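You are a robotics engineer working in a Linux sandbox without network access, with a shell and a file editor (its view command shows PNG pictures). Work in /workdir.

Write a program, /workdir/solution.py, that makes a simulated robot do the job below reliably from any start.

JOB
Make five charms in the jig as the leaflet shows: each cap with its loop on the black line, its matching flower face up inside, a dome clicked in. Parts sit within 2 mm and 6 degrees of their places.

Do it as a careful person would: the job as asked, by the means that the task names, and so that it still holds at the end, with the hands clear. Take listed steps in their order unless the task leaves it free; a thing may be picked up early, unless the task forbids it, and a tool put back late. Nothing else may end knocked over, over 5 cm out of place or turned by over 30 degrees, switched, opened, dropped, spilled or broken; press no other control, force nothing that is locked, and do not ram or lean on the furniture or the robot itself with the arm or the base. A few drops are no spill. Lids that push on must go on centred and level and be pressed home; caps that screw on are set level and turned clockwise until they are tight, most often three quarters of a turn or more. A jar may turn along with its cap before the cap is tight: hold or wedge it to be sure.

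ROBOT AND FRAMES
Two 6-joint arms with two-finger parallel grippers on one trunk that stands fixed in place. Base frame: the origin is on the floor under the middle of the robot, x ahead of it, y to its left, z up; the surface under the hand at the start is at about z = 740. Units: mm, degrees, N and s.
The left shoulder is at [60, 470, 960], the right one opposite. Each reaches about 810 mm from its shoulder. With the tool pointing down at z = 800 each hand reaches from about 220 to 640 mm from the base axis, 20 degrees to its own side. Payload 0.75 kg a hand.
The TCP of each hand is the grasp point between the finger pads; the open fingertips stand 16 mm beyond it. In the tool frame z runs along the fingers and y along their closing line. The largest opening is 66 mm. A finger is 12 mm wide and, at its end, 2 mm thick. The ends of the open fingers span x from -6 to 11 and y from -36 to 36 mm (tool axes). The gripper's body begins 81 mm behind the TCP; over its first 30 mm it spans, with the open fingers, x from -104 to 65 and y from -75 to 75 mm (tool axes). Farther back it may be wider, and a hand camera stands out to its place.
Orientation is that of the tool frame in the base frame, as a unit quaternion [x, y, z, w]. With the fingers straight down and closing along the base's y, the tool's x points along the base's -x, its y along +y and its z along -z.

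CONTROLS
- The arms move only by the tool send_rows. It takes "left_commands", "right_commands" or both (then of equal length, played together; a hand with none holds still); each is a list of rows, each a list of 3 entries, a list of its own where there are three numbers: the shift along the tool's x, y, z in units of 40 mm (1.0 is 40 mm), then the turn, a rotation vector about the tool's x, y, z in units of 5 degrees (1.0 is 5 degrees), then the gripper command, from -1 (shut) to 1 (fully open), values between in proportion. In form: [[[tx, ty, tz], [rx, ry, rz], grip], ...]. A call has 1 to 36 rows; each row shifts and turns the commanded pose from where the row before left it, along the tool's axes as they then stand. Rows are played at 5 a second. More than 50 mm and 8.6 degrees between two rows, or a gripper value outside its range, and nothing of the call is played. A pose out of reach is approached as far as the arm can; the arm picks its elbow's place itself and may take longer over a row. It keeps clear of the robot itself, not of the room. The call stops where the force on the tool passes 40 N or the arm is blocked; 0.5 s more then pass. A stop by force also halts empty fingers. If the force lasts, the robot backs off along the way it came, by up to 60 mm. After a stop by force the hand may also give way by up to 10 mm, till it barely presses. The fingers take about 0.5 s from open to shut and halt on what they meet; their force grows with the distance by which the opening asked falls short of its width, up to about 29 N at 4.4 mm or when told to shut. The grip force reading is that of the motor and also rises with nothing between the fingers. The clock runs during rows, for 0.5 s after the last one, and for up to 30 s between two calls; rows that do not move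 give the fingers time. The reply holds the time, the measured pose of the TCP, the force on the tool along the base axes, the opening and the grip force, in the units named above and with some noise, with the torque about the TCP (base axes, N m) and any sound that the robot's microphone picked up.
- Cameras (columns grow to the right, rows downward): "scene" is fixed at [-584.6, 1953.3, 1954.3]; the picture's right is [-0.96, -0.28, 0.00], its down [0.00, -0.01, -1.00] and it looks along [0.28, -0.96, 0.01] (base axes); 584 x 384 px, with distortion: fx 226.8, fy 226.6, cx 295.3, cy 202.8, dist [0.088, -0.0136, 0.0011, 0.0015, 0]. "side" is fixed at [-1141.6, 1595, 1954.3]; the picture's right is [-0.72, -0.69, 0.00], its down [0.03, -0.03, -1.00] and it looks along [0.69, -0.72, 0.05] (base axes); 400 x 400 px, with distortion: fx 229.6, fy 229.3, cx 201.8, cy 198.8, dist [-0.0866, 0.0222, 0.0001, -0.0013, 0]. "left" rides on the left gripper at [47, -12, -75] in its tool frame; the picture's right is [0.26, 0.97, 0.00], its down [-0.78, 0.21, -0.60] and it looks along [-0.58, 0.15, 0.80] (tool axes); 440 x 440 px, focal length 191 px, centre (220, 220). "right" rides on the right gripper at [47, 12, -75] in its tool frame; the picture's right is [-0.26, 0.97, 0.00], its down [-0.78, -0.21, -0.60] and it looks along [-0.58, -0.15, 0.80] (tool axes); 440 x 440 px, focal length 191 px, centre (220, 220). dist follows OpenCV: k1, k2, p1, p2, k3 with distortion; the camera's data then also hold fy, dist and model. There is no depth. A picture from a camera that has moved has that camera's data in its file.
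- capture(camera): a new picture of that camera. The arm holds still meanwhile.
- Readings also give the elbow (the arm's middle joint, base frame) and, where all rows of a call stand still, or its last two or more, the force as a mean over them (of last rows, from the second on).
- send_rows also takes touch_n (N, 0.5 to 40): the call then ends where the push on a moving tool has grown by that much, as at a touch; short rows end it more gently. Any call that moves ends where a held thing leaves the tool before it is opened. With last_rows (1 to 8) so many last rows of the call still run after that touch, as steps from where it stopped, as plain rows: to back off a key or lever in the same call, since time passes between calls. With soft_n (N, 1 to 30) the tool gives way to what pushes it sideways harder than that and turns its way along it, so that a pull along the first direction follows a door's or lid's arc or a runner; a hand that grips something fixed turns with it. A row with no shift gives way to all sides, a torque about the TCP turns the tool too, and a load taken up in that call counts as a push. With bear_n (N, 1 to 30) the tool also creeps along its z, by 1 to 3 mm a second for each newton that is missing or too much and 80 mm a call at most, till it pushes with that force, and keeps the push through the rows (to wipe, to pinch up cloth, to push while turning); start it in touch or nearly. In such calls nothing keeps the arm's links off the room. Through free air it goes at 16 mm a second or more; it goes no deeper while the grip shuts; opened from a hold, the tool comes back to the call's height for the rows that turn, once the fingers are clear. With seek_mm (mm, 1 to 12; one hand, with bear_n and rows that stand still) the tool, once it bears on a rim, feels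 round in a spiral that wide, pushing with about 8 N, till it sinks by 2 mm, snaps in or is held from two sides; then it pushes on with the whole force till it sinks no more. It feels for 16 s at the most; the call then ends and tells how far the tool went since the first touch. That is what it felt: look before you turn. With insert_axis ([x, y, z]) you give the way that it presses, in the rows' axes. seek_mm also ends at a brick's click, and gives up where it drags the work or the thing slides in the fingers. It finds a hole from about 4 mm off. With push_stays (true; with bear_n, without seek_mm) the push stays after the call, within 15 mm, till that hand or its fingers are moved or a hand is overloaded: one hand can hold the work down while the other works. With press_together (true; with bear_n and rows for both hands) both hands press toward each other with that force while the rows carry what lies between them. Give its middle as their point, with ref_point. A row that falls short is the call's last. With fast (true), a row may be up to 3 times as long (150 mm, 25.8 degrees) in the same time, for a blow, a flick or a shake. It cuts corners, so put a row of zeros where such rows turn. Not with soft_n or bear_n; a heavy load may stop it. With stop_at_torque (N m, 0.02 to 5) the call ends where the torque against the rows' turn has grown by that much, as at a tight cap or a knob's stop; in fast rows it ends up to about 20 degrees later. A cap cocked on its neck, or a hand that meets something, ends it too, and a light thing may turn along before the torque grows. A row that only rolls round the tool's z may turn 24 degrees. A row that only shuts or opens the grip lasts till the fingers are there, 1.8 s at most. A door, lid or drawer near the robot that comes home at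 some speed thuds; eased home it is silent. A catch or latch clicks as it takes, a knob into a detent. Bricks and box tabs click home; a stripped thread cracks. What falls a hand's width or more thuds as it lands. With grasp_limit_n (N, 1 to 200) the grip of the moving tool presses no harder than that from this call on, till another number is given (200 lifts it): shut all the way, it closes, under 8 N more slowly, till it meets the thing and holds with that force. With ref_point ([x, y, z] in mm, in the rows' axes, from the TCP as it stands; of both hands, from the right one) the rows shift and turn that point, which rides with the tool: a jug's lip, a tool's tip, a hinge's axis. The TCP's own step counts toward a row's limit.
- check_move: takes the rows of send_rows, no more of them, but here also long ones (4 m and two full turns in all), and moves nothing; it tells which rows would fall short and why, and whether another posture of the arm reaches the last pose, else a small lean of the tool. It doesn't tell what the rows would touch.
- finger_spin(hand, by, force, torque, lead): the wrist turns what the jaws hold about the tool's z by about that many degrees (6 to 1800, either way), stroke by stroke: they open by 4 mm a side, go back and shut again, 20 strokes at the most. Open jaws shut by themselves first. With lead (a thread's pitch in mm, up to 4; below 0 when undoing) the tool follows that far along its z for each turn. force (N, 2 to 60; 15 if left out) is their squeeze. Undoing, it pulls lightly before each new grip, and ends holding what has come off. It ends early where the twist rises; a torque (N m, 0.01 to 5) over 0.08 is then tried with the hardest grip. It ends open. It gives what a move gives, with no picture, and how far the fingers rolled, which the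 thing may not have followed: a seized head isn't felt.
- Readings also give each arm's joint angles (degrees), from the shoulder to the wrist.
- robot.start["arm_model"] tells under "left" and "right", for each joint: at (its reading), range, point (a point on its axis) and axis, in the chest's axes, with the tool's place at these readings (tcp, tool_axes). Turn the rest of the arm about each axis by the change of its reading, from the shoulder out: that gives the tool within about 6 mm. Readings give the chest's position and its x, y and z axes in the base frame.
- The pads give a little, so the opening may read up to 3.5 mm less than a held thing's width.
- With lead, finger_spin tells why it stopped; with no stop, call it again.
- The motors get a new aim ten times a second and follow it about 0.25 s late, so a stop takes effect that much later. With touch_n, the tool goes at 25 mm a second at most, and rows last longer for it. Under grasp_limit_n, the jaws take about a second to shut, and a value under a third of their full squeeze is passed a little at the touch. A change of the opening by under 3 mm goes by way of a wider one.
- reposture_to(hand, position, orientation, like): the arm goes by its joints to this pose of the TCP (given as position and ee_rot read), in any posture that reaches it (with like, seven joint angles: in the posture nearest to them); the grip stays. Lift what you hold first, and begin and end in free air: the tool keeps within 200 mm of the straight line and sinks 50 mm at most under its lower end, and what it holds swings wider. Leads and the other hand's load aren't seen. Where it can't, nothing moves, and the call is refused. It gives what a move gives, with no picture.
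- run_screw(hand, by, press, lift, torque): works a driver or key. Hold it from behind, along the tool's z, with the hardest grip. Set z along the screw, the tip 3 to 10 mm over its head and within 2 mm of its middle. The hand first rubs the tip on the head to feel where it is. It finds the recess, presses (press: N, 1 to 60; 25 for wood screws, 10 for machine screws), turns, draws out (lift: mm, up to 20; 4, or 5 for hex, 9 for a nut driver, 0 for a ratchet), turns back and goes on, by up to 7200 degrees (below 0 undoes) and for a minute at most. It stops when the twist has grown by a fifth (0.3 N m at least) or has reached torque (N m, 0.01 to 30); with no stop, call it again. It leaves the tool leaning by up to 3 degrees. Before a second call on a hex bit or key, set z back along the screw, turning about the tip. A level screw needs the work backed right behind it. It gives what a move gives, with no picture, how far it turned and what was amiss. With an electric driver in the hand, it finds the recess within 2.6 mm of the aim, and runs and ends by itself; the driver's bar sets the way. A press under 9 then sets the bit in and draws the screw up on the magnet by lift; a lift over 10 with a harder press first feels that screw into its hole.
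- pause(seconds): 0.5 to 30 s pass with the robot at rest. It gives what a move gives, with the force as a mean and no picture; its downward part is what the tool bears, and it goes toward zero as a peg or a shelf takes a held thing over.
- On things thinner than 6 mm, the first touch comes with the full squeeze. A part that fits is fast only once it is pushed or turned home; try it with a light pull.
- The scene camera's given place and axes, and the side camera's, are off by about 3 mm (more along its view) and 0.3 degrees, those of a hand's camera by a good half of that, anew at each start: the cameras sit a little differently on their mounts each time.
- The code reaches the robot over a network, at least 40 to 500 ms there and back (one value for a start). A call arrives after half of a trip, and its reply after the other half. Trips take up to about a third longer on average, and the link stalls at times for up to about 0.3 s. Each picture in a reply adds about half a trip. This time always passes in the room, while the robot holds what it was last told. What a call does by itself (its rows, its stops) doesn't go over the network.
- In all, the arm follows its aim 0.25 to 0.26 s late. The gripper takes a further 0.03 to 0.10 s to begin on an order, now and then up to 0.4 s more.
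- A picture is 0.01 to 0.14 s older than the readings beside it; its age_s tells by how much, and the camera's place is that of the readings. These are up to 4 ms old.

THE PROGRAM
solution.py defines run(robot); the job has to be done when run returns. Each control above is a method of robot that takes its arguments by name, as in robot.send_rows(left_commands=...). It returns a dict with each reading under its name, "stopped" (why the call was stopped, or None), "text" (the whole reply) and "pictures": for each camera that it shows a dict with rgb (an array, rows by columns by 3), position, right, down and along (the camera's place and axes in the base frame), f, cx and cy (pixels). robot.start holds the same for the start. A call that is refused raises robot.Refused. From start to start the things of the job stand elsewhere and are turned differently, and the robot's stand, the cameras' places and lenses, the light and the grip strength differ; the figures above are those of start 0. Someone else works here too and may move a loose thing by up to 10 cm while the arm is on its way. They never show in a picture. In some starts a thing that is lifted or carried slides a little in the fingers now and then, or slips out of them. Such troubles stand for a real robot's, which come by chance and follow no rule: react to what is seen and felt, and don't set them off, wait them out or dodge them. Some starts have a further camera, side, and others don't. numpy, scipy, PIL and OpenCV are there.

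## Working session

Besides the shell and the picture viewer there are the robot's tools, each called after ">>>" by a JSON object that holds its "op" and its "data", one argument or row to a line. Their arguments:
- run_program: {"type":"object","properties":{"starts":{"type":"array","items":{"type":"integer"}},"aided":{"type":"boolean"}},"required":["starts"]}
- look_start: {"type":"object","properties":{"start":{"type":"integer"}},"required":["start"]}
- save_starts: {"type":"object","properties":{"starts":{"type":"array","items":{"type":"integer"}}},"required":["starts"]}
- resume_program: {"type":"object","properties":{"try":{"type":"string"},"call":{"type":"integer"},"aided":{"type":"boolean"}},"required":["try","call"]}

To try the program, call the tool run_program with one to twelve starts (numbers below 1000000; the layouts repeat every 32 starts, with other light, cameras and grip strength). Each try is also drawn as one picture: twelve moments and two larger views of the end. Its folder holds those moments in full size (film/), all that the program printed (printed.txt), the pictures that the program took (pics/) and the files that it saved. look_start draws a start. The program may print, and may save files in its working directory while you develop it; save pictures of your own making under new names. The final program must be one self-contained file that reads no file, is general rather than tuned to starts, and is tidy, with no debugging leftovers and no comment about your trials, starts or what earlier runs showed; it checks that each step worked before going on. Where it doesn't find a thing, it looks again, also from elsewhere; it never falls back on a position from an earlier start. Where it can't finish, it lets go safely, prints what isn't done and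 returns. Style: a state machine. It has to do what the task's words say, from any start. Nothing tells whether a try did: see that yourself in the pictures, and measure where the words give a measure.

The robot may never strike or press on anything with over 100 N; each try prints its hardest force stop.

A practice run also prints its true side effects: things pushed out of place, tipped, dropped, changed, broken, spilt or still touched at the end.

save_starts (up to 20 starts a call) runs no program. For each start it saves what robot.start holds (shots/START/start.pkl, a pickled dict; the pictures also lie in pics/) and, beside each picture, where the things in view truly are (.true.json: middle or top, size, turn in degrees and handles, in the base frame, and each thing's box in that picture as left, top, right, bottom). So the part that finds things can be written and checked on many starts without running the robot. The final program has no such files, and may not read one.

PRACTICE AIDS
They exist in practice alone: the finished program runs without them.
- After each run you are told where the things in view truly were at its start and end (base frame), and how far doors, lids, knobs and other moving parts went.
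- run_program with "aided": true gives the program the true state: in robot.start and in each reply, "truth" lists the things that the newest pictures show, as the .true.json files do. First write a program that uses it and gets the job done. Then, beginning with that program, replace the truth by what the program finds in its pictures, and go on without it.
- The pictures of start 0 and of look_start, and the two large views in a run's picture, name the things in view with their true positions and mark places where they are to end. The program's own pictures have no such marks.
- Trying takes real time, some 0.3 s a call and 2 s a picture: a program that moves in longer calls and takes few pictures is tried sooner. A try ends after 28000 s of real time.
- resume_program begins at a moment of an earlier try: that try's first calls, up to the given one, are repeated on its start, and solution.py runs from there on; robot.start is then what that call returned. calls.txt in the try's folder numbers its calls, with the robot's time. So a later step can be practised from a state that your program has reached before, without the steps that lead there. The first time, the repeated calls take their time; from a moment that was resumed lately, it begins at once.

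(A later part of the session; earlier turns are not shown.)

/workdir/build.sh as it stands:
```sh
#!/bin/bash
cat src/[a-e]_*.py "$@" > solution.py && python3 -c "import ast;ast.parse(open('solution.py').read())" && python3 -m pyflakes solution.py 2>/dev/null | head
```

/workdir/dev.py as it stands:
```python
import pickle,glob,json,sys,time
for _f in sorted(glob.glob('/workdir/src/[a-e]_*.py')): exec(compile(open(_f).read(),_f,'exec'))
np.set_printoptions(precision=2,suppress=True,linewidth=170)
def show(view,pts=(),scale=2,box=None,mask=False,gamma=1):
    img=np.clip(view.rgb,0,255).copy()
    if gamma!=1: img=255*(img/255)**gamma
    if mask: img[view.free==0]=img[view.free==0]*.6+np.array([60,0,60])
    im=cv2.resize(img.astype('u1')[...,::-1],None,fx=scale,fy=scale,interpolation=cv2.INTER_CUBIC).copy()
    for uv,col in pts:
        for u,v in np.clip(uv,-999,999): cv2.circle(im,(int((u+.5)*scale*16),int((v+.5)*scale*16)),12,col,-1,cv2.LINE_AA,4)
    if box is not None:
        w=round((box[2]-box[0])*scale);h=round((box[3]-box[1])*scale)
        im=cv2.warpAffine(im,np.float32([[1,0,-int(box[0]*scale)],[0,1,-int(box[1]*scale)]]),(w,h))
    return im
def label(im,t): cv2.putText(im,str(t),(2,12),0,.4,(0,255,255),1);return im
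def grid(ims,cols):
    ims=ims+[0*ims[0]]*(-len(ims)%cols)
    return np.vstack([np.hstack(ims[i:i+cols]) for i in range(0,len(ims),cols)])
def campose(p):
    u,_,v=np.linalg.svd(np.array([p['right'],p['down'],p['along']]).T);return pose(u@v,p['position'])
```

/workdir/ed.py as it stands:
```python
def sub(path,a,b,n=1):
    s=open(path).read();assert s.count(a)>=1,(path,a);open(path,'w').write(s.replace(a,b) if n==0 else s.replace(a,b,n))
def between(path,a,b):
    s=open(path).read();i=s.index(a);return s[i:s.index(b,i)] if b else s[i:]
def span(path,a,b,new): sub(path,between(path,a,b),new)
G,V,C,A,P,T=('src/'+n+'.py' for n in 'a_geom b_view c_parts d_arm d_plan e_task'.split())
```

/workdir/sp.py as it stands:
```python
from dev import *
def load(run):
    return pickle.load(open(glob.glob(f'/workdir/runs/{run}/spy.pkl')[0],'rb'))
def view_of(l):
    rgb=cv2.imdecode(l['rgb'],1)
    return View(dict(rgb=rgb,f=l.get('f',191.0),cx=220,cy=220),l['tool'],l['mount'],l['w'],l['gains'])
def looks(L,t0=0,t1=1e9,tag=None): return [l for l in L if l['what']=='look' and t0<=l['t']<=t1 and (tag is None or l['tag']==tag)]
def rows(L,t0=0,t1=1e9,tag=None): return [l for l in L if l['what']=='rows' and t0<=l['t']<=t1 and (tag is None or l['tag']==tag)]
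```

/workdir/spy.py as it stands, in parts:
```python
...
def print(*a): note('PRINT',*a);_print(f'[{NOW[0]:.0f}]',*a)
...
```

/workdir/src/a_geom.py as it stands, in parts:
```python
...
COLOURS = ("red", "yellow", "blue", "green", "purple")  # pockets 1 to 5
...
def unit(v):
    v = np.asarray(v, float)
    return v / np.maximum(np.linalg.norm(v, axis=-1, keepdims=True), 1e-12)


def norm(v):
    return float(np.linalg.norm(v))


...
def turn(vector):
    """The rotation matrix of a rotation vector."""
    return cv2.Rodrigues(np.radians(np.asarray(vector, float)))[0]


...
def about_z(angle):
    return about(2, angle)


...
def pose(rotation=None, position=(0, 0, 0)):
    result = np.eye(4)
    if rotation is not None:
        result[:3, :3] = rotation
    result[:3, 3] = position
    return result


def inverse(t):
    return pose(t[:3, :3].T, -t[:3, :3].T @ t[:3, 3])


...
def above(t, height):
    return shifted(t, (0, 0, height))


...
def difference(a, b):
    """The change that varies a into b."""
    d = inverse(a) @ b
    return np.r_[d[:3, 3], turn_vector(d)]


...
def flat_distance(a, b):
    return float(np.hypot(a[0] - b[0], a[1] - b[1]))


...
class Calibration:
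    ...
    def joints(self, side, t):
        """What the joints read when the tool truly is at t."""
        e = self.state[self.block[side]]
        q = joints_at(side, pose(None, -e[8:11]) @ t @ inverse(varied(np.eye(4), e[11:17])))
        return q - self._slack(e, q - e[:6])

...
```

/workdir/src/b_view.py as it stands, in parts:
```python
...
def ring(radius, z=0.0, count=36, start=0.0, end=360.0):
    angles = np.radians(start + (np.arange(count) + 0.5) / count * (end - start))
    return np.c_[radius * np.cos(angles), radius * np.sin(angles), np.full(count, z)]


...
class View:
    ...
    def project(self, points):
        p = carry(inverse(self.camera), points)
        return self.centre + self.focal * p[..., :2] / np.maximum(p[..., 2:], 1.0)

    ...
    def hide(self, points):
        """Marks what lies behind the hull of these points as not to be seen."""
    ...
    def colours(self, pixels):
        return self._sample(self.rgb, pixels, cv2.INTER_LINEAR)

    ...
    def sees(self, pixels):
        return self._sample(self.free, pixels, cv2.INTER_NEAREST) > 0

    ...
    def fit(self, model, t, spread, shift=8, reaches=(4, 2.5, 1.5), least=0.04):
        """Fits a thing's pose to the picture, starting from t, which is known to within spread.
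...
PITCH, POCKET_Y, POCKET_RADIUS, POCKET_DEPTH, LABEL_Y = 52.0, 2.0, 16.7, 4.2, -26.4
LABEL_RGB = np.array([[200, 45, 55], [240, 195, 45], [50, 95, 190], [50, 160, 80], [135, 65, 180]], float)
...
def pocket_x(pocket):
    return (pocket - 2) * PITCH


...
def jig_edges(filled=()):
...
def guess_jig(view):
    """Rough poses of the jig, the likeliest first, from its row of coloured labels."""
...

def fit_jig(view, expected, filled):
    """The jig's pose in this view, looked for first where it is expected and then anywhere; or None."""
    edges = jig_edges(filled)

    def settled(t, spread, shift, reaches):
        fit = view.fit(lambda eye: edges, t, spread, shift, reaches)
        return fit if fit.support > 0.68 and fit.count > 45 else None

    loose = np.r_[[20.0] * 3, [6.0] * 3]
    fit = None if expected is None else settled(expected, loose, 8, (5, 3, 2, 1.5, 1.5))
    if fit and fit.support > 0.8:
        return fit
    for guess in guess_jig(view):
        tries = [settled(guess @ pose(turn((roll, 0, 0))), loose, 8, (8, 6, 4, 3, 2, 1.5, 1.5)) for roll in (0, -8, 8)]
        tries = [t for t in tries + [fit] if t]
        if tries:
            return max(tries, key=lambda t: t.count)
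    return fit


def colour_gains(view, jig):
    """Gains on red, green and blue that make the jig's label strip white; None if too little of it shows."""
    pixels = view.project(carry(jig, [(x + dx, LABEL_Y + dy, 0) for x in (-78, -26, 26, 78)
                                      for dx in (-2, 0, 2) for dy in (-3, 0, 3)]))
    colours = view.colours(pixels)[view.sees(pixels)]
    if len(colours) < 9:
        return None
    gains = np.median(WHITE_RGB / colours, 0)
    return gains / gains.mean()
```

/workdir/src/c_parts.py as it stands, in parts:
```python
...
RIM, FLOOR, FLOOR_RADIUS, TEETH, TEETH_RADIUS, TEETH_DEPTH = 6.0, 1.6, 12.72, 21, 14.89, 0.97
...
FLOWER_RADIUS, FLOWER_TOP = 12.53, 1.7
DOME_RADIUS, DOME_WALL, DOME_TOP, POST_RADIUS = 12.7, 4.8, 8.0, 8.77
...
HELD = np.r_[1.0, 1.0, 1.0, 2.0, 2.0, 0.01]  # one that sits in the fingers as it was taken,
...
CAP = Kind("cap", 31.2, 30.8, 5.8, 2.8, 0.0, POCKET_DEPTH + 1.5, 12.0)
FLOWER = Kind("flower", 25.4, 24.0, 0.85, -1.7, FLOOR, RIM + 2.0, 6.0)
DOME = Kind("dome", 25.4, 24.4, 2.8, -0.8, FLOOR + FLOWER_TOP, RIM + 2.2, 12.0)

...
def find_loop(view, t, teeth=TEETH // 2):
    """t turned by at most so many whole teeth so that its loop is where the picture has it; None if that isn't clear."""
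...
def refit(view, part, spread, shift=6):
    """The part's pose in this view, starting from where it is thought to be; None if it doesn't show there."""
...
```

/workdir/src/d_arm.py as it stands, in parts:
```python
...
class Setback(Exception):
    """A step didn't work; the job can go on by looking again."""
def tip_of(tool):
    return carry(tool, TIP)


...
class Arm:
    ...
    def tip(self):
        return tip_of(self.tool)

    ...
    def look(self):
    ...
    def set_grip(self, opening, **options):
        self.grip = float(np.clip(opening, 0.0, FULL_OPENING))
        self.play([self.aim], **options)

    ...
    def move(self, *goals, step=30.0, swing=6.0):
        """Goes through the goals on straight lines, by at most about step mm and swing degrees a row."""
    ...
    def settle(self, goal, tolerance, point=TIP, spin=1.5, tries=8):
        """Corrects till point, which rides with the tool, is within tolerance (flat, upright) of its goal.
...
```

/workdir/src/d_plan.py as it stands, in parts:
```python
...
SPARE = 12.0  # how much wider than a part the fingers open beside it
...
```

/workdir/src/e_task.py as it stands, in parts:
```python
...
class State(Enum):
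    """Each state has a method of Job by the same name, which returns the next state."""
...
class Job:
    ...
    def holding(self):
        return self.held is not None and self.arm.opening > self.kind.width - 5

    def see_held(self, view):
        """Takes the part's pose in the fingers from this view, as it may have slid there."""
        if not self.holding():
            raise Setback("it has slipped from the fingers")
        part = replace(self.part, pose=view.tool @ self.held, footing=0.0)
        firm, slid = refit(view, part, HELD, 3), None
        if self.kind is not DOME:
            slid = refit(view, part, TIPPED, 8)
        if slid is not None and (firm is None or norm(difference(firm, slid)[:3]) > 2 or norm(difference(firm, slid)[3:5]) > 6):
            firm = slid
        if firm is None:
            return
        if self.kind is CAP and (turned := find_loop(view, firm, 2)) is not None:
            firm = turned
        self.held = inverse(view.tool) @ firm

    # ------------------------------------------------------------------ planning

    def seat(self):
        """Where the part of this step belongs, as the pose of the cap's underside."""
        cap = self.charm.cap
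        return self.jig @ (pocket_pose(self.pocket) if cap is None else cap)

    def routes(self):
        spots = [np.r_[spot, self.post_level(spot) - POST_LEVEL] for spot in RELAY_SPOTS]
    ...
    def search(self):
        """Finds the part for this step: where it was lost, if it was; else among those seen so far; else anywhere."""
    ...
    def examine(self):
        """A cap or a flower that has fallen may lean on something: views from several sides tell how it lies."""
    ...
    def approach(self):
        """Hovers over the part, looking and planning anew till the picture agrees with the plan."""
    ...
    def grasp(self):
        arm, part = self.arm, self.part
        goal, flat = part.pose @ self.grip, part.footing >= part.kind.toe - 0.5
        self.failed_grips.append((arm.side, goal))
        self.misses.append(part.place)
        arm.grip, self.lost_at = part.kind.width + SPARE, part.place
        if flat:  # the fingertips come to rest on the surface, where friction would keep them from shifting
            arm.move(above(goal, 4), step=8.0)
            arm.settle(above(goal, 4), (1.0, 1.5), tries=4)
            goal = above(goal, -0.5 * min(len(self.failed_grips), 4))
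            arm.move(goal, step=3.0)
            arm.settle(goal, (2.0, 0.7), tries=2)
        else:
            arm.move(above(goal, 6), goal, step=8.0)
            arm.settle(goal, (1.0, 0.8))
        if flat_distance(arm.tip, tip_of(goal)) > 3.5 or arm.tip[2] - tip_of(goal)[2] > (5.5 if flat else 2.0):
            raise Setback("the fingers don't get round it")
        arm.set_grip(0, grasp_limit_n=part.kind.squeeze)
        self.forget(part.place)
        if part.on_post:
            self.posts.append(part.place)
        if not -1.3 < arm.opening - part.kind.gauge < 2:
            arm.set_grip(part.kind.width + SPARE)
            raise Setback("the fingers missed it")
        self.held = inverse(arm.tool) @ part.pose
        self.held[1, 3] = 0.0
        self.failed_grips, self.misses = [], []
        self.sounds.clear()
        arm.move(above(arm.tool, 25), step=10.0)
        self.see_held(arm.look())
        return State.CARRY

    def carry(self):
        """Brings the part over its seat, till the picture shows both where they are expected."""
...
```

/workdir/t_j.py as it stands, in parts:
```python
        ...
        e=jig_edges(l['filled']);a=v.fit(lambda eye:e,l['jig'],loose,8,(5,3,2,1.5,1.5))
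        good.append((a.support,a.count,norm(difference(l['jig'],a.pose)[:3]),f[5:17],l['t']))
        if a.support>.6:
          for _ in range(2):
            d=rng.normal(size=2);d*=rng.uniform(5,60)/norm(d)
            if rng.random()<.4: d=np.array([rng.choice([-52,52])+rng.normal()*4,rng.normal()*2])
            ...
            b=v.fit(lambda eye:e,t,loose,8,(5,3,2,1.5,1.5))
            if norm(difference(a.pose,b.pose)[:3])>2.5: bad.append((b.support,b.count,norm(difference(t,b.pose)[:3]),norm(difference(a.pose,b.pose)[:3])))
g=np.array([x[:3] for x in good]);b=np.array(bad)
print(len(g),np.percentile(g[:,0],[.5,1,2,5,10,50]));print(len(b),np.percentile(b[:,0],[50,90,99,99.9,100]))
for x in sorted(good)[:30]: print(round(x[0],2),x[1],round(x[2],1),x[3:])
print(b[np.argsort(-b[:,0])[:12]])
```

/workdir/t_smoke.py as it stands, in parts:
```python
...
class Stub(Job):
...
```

View /workdir/v/a.png

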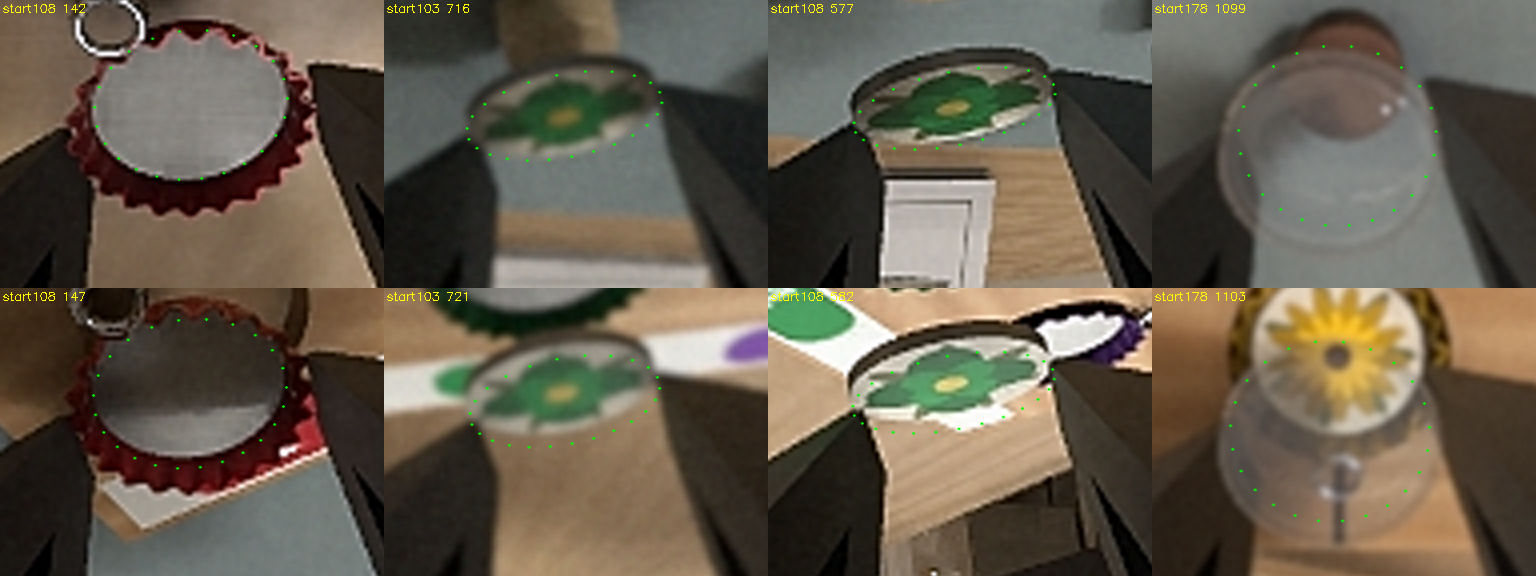

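```bash
cd /workdir && awk '$1>350 && $1<385' runs/020_start108/notes.txt | cut -c1-110; awk '$1>335 && $1<400' runs/019_start7/notes.txt | cut -c1-110 | head -30
```

```text
 353.4    left at [587. 250. 749.] foot -8.0 tilt 0 lean 24 reach 493 q [ 25.  45.  82. -16.  32.  32.]
 353.4 > grasp blue cap
 355.6    settle True 0 [ 0.36  0.24 -0.48] [ 0.36  0.24 -0.48]
 359.5    held [-0.01  0.   -0.25 -0.29 -0.18  0.35] 30.8
 359.5 > carry blue cap
 364.2    held [ 0.07 -0.05  0.01  0.13 -0.28 16.98] 30.8
 367.1    held [ 0.12 -0.13  0.09  0.02  0.18  0.29] 30.8
 367.1    reach 583 q [ 53.  63.  42.  16.  54. -44.]
 367.1 > place blue cap
 372.4    settle False 3 [ 0.37  1.1  -4.49] [ 0.53  0.09 -3.2 ]
 383.5    settle True 8 [ 0.59  0.86 -0.09] [-0.25 -0.12 -0.11]
 339.4    settle False 4 [ 1.29 -1.67  1.99] [ 0.93 -0.73  1.88]
 342.8    held [-1.    1.39  1.99  1.45 -0.17 15.38] 30.7
 342.8 > carry blue cap
 345.6    held [ 0.12 -0.27  0.21  0.55 -0.05 -0.47] 30.7
 345.6    reach 541 q [ 49.  51.  65.   2.  52. -23.]
 345.6 > place blue cap
 349.9    settle True 2 [-0.05  2.74 -1.41] [ 0.41  0.31 -0.63]
 351.5    settle True 0 [-0.68 -0.05 -0.14] [-0.68 -0.05 -0.14]
 355.7 > inspect blue cap
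 355.7    seated [ 0.37 -0.01 -0.07 -0.04 -0.    3.53]
 355.7 PRINT blue cap: its loop is 4 degrees off the line
 355.7 > approach blue cap
 360.6    left at [444.  31. 758.] foot 4.2 tilt 2 lean 13 reach 539 q [49. 50. 65. -1. 51. -6.]
 360.6 > grasp blue cap
 368.6    settle False 4 [0.67 0.04 1.66] [ 0.69 -1.02  2.07]
 371.8    held [ 0.05 -0.5   0.14 -0.08  0.03 16.16] 30.7
 371.8 > carry blue cap
 374.6    held [-0.04  0.11 -0.08 -0.16  0.03  0.04] 30.7
 374.6    reach 540 q [ 48.  50.  65.   4.  52. -26.]
 374.6 > place blue cap
 377.5    settle True 1 [-0.98  0.81 -3.42] [ 0.14 -1.1   0.45]
 379.1    settle True 0 [-0.14 -0.29  0.87] [-0.14 -0.29  0.87]
 382.9 > inspect blue cap
 382.9    seated [ 0.36 -0.27 -0.08 -0.04 -0.02  3.21]
 382.9 > choose blue cap
 382.9 > search green cap
```

```bash
cd /workdir && awk '$1>385 && $1<400' runs/020_start108/notes.txt | cut -c1-110 | head; cat src/a_geom.py | sed -n 1,60p
```

```text
 387.2 > check_cap blue cap
 387.2    seated [  0.29   0.18  -0.02   0.01  -0.   -16.57]
 395.6    seated [  0.26   0.13  -0.04   0.03   0.01 -18.06]
 395.6 PRINT Blue cap: its loop is 17 degrees off the line.
 395.6 > approach blue cap
"""Makes five bottle-cap charms in the jig, in the order of the leaflet.

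The arms are soft and read their own pose only roughly, so every pick and placement is steered by the
hand cameras: models of the fingers, the jig and the parts are fitted to edges in the pictures.
Units: mm, degrees, N. A pose is a 4 x 4 matrix in the base frame.
"""
import copy
import itertools
from collections import Counter
from dataclasses import dataclass, field, replace
from enum import Enum, auto
from functools import cached_property

import cv2
import numpy as np

SIDES = ("left", "right")
COLOURS = ("red", "yellow", "blue", "green", "purple")  # pockets 1 to 5


# ---------------------------------------------------------------------------- geometry

def unit(v):
    v = np.asarray(v, float)
    return v / np.maximum(np.linalg.norm(v, axis=-1, keepdims=True), 1e-12)


def norm(v):
    return float(np.linalg.norm(v))


def wrap(angle):
    return (angle + 180.0) % 360.0 - 180.0


def bearing(v):
    return float(np.degrees(np.arctan2(v[1], v[0])))


def angle_between(a, b):
    return float(np.degrees(np.arccos(np.clip(unit(a) @ unit(b), -1, 1))))


def turn(vector):
    """The rotation matrix of a rotation vector."""
    return cv2.Rodrigues(np.radians(np.asarray(vector, float)))[0]


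def turn_vector(rotation):
    return np.degrees(cv2.Rodrigues(np.ascontiguousarray(rotation[:3, :3]))[0].ravel())


def about(axis, angle):
    """The rotation about a base axis; for an array of angles, an array of them."""
    i, j, c, s = (axis + 1) % 3, (axis + 2) % 3, np.cos(np.radians(angle)), np.sin(np.radians(angle))
    result = np.zeros(np.shape(angle) + (3, 3))
    result[..., axis, axis], result[..., i, i], result[..., j, j], result[..., j, i], result[..., i, j] = 1, c, c, s, -s
    return result
```

```bash
cd /workdir && python3 - <<'E'
from ed import *
span(T,'''    def see_held(self, view):''','''    # ------------------------------------------------------------------ planning''','''    def see_held(self, view):
        """Takes the part's pose in the fingers from this view, as it may have slid there."""
        if not self.holding():
            raise Setback("it has slipped from the fingers")
        seen = refit(view, replace(self.part, pose=view.tool @ self.held, footing=0.0), HELD, 4)
        if seen is not None:
            self.held = inverse(view.tool) @ seen

''')
sub(T,'''        self.see_held(arm.look())
        return State.CARRY''','''        view = arm.look()
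        self.see_held(view)
        if part.kind is CAP and (turned := find_loop(view, view.tool @ self.held, 2)) is not None:
            self.held = inverse(view.tool) @ turned
        return State.CARRY''')
span(T,'''        goal, flat = part.pose @ self.grip''','''        arm.set_grip(0, grasp_limit_n''','''        goal, grounded = part.pose @ self.grip, part.footing > part.kind.toe - 2.5
        self.failed_grips.append((arm.side, goal))
        self.misses.append(part.place)
        arm.grip, self.lost_at = part.kind.width + SPARE, part.place
        if grounded:  # the fingertips come to rest on the surface, where friction keeps them from shifting
            arm.move(above(goal, 4), step=8.0)
            arm.settle(above(goal, 4), (1.0, 2.0), tries=4)
            arm.move(above(goal, -1.5), step=3.0)
        else:
            arm.move(above(goal, 6), goal, step=8.0)
            arm.settle(goal, (1.0, 0.8))
        if flat_distance(arm.tip, tip_of(goal)) > 4.0 or arm.tip[2] - tip_of(goal)[2] > (6.0 if grounded else 2.0):
            raise Setback("the fingers don't get round it")
        if grounded:  # beside a part that leans they can go deeper when they are nearly shut
            arm.set_grip(part.kind.width + 4)
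            arm.move(above(goal, -2.5), step=3.0)
''')
sub(C,'24.0, 0.85, -1.7,','24.0, 0.85, -2.2,')
sub(C,'FLOOR + FLOWER_TOP, RIM + 2.2,','FLOOR + FLOWER_TOP, RIM + 2.7,')
sub(V,'''def fit_jig(view, expected, filled):''','''def labels_match(view, jig):
    """Whether the labels that show have their colours. By its edges alone the jig also fits one pocket farther on."""
    def hue(rgb):
        return unit(np.log(rgb + 10) - np.log(rgb + 10).mean(-1, keepdims=True))
    pockets = np.repeat(np.arange(5), 2)
    pixels = view.project(carry(jig, [(pocket_x(pocket) + dx, LABEL_Y, 0) for pocket in range(5) for dx in (-11, 11)]))
    right = np.argmax(hue(view.colours(pixels)) @ hue(LABEL_RGB).T, 1) == pockets
    return right[view.sees(pixels)].sum() >= view.sees(pixels).sum() / 2


def fit_jig(view, expected, filled):''')
sub(V,'fit.support > 0.68 and fit.count > 45 else None','fit.support > (0.68 if fit.count < 100 else 0.52) and fit.count > 45 and labels_match(view, fit.pose) else None')
E
python3 - <<'E'
s=open('/workdir/t_j.py').read()
s=s.replace("f[5:17],l['t']))","f[5:17],l['t'],labels_match(v,a.pose)))").replace(">2.5: bad",">2.5 and labels_match(v,b.pose): bad").replace("for x in sorted(good)[:30]: print(round(x[0],2),x[1],round(x[2],1),x[3:])","print([x for x in good if not x[-1]])").replace("for _ in range(2)","for _ in range(5)").replace('rng.uniform(5,60)','rng.uniform(3,30)').replace('[:12]','[:20]')
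open('/workdir/t_j.py','w').write(s)
E
python3 t_j.py
```

```text
479 [0.6  0.61 0.66 0.71 0.79 0.93]
619 [0.28 0.62 0.72 0.8  0.81]
[]
[[  0.81 236.    12.13   3.91]
 [  0.79 142.     5.3    6.94]
 [  0.77  86.     3.41   4.14]
 [  0.76  81.     2.76   7.49]
 [  0.75 114.     4.72  19.85]
 [  0.74 135.     2.57  24.41]
 [  0.72 112.     4.61   3.06]
 [  0.71  94.     7.01  12.7 ]
 [  0.71  94.     3.46  12.69]
 [  0.7  126.     6.43  22.28]
 [  0.7  113.    11.8    4.76]
 [  0.7  151.     6.84  10.27]
 [  0.7   16.     7.05  54.2 ]
 [  0.69  77.     5.87  16.62]
 [  0.69 182.     6.23   2.59]
 [  0.69 130.     8.92  16.79]
 [  0.69 130.     8.18  18.8 ]
 [  0.69  75.     7.23  18.63]
 [  0.69 110.     8.47  24.29]
 [  0.69 120.     5.12   4.79]]
```

```bash
cd /workdir && cat > t_j.py <<'E'
from sp import *
rng=np.random.default_rng(0);good=[];bad=[]
loose=np.r_[[20.0] * 3, [6.0] * 3];full=[]
def cross(v,e,t):
    c=e[np.abs(e.directions[:,1])>.6];f=v.fit(lambda eye:c,t,np.full(6,.01),0,(1.5,));return f.support,f.count
for f in sorted(glob.glob('runs/02[03]_*/spy.pkl')):
    L=pickle.load(open(f,'rb'));V=[l for l in looks(L) if l['tag'] in('carry','check_cap','check_flower','press','centre')]
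    for l in V[::2]:
        v=view_of(l)
        if l['held'] is not None: v.hide(carry(v.tool @ l['held'], np.vstack([ring(17, 0, 12), ring(17, DOME_TOP, 12)])))
        e=jig_edges(l['filled']);a=v.fit(lambda eye:e,l['jig'],loose,8,(5,3,2,1.5,1.5))
        good.append((a.support,a.count,*cross(v,e,a.pose)))
        if a.support>.6:
          for _ in range(5):
            d=rng.normal(size=2)*(1,.4);d*=rng.uniform(3,40)/norm(d)
            t=a.pose@pose(about_z(rng.normal()*2),(*d,0))
            b=v.fit(lambda eye:e,t,loose,8,(5,3,2,1.5,1.5))
            if norm(difference(a.pose,b.pose)[:3])>2.5 and b.support>.5 and labels_match(v,b.pose): bad.append((b.support,b.count,*cross(v,e,b.pose),norm(difference(a.pose,b.pose)[:3])))
g=np.array(good);b=np.array(bad)
print(len(g),np.percentile(g[:,2],[0,.5,1,2,5,10,50]));print(len(b),np.percentile(b[:,2],[50,75,90,95,99,100]))
print(g[np.argsort(g[:,2])[:12]]);print(g[np.argsort(g[:,0])[:8]]);print(b[np.argsort(-b[:,2])[:14]])
E
python3 t_j.py
```

```text
479 [0.63 0.69 0.72 0.76 0.83 0.86 0.95]
391 [0.14 0.22 0.37 0.5  0.7  0.78]
[[  0.71  90.     0.63  24.  ]
 [  0.89  85.     0.65  17.  ]
 [  0.82  59.     0.67  16.  ]
 [  0.81  82.     0.71  25.  ]
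 [  0.77 188.     0.72  51.  ]
 [  0.79 224.     0.72  64.  ]
 [  0.88 114.     0.74  29.  ]
 [  0.62 166.     0.74  61.  ]
 [  0.79 129.     0.76  37.  ]
 [  0.86 109.     0.76  31.  ]
 [  0.83 207.     0.76  50.  ]
 [  0.86  98.     0.78  28.  ]]
[[  0.58 139.     0.86  63.  ]
 [  0.59 138.     0.88  64.  ]
 [  0.6  147.     0.86  64.  ]
 [  0.6  143.     0.89  63.  ]
 [  0.6  142.     0.89  62.  ]
 [  0.61 143.     0.84  63.  ]
 [  0.62 166.     0.74  61.  ]
 [  0.65 164.     0.91  62.  ]]
[[  0.77 160.     0.78  58.     3.08]
 [  0.81  93.     0.78  32.     3.81]
 [  0.75 305.     0.74 122.     2.78]
 [  0.71 207.     0.71  85.     6.37]
 [  0.69  59.     0.7   14.     4.25]
 [  0.66 139.     0.68  41.     2.71]
 [  0.66  67.     0.62  34.    51.85]
 [  0.74 120.     0.61  37.     2.96]
 [  0.78  84.     0.61  20.     4.81]
 [  0.5   52.     0.6   21.     4.22]
 [  0.74 111.     0.59  33.     4.48]
 [  0.67 142.     0.55  54.     2.65]
 [  0.74 148.     0.54  27.     3.79]
 [  0.76 112.     0.53  20.     3.47]]
```

```bash
cd /workdir && python3 - <<'E'
from ed import *
span(V,'''    edges = jig_edges(filled)

    def settled''','''def colour_gains''','''    edges = jig_edges(filled)
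    crosswise = edges[np.abs(edges.directions[:, 1]) > 0.6]  # the long edges fit even if it has slid lengthwise

    def settled(t, reaches):
        fit = view.fit(lambda eye: edges, t, np.r_[[20.0] * 3, [6.0] * 3], 8, reaches)
        across = view.fit(lambda eye: crosswise, fit.pose, np.full(6, 0.01), 0, (1.5,))
        return fit if fit.support > 0.5 and fit.count > 45 and across.support > 0.64 and labels_match(view, fit.pose) else None

    first = None if expected is None else settled(expected, (5, 3, 2, 1.5, 1.5))
    if first and first.support > 0.82:
        return first
    for guess in guess_jig(view):
        fits = [settled(guess @ pose(turn((roll, 0, 0))), (8, 6, 4, 3, 2, 1.5, 1.5)) for roll in (0, -8, 8)]
        if any(fits):
            return max(filter(None, fits + [first]), key=lambda fit: fit.count)
    return first


''')
E
cat > t_j2.py <<'E'
from sp import *
new=fit_jig;src=open('src_020/b_view.py').read();ns=dict(globals());exec(src[src.index('def fit_jig'):src.index('def colour_gains')],ns);old=ns['fit_jig']
rng=np.random.default_rng(0);N=Counter()
for f in sorted(glob.glob('runs/02[03]_*/spy.pkl')):
    L=pickle.load(open(f,'rb'));V=[l for l in looks(L) if l['jig'] is not None]
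    for l in V[::6]:
        v=view_of(l)
        if l['held'] is not None: v.hide(carry(v.tool @ l['held'], np.vstack([ring(17, 0, 12), ring(17, DOME_TOP, 12)])))
        a,b=old(v,l['jig'],l['filled']),new(v,l['jig'],l['filled'])
        k=(a is not None,b is not None,bool(a and b and norm(difference(a.pose,b.pose)[:3])>2));N[k]+=1
        if k[0]!=k[1] or k[2]: c=a or b;print(f[5:17],l['t'],l['tag'],k,round(c.support,2),c.count,norm(difference(l['jig'],c.pose)[:3]).__round__(1))
        if b and b.count>80:
            d=rng.normal(size=2);d*=rng.uniform(3,100)/norm(d);t=b.pose@pose(about_z(rng.normal()*5),(*d,0))
            for nm,fn in (('old',old),('new',new)):
                c=fn(v,t,l['filled']);N[nm,'none' if c is None else 'right' if norm(difference(b.pose,c.pose)[:3])<2 else 'WRONG']+=1
print(N)
E
time python3 t_j2.py
```

```text
020_start111 406.2 grasp (False, True, False) 0.63 159 0.6
020_start111 462.0 approach (False, True, False) 0.61 197 2.1
020_start122 575.5 approach (False, True, False) 0.68 112 2.6
023_start163 1376.0 search (False, True, False) 0.58 149 3.6
023_start163 1522.2 search (False, True, False) 0.67 120 1.9
023_start170 874.6 search (False, True, False) 0.61 102 5.5
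023_start170 1155.4 search (False, True, False) 0.62 185 5.7
023_start170 1270.0 search (False, True, False) 0.65 184 0.5
023_start170 1645.0 search (False, True, False) 0.57 171 4.6
023_start170 1758.0 search (False, True, False) 0.65 92 0.7
023_start170 1870.6 search (False, True, False) 0.63 111 0.3
023_start175 463.9 approach (False, True, False) 0.67 232 2.5
023_start175 1418.8 approach (True, False, False) 0.75 59 0.5
023_start175 1496.7 search (False, True, False) 0.64 112 0.7
023_start178 688.1 check_cap (False, True, False) 0.62 167 0.6
023_start187 760.5 examine (False, True, False) 0.65 71 2.4
023_start187 945.8 carry (False, True, False) 0.61 143 0.4
023_start187 1018.5 carry (False, True, False) 0.68 169 0.2
023_start187 1050.5 carry (False, True, False) 0.66 167 0.9
Counter({(False, False, False): 366, (True, True, False): 339, ('new', 'right'): 245, ('old', 'right'): 234, ('old', 'none'): 87, ('new', 'none'): 77, (False, True, False): 18, ('old', 'WRONG'): 6, ('new', 'WRONG'): 5, (True, False, False): 1})
real	2m31.372s
user	1m42.904s
sys	0m4.331s
```

```bash
cd /workdir && ./build.sh spy.py && timeout 300 python3 - <<'E'
exec(open('t_smoke.py').read().split("C=pickle")[0])
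for r,t0,k,kind in (('022_start160',151,0,FLOWER),('022_start187',378,3,CAP)):
    L=load(r);V=looks(L,t0);j=Stub(V);j.pocket,j.kind=k,kind;x=[x for x in V[-1]['truth'] if COLOURS[k] in x[0] and ('cap' in x[0])==(kind is CAP)][0];j.lost_at=np.array(x[1])
    s=j.search();j.examine();print(j.approach().name)
    a=j.arm;a.move=a.settle=lambda *x,**k:None;a.set_grip=lambda *x,**k:None;a.opening=kind.gauge;a.q=a.joints(j.part.pose@j.grip);print(j.grasp())
E
```

```text
GRASP
State.CARRY
GRASP
State.CARRY
```

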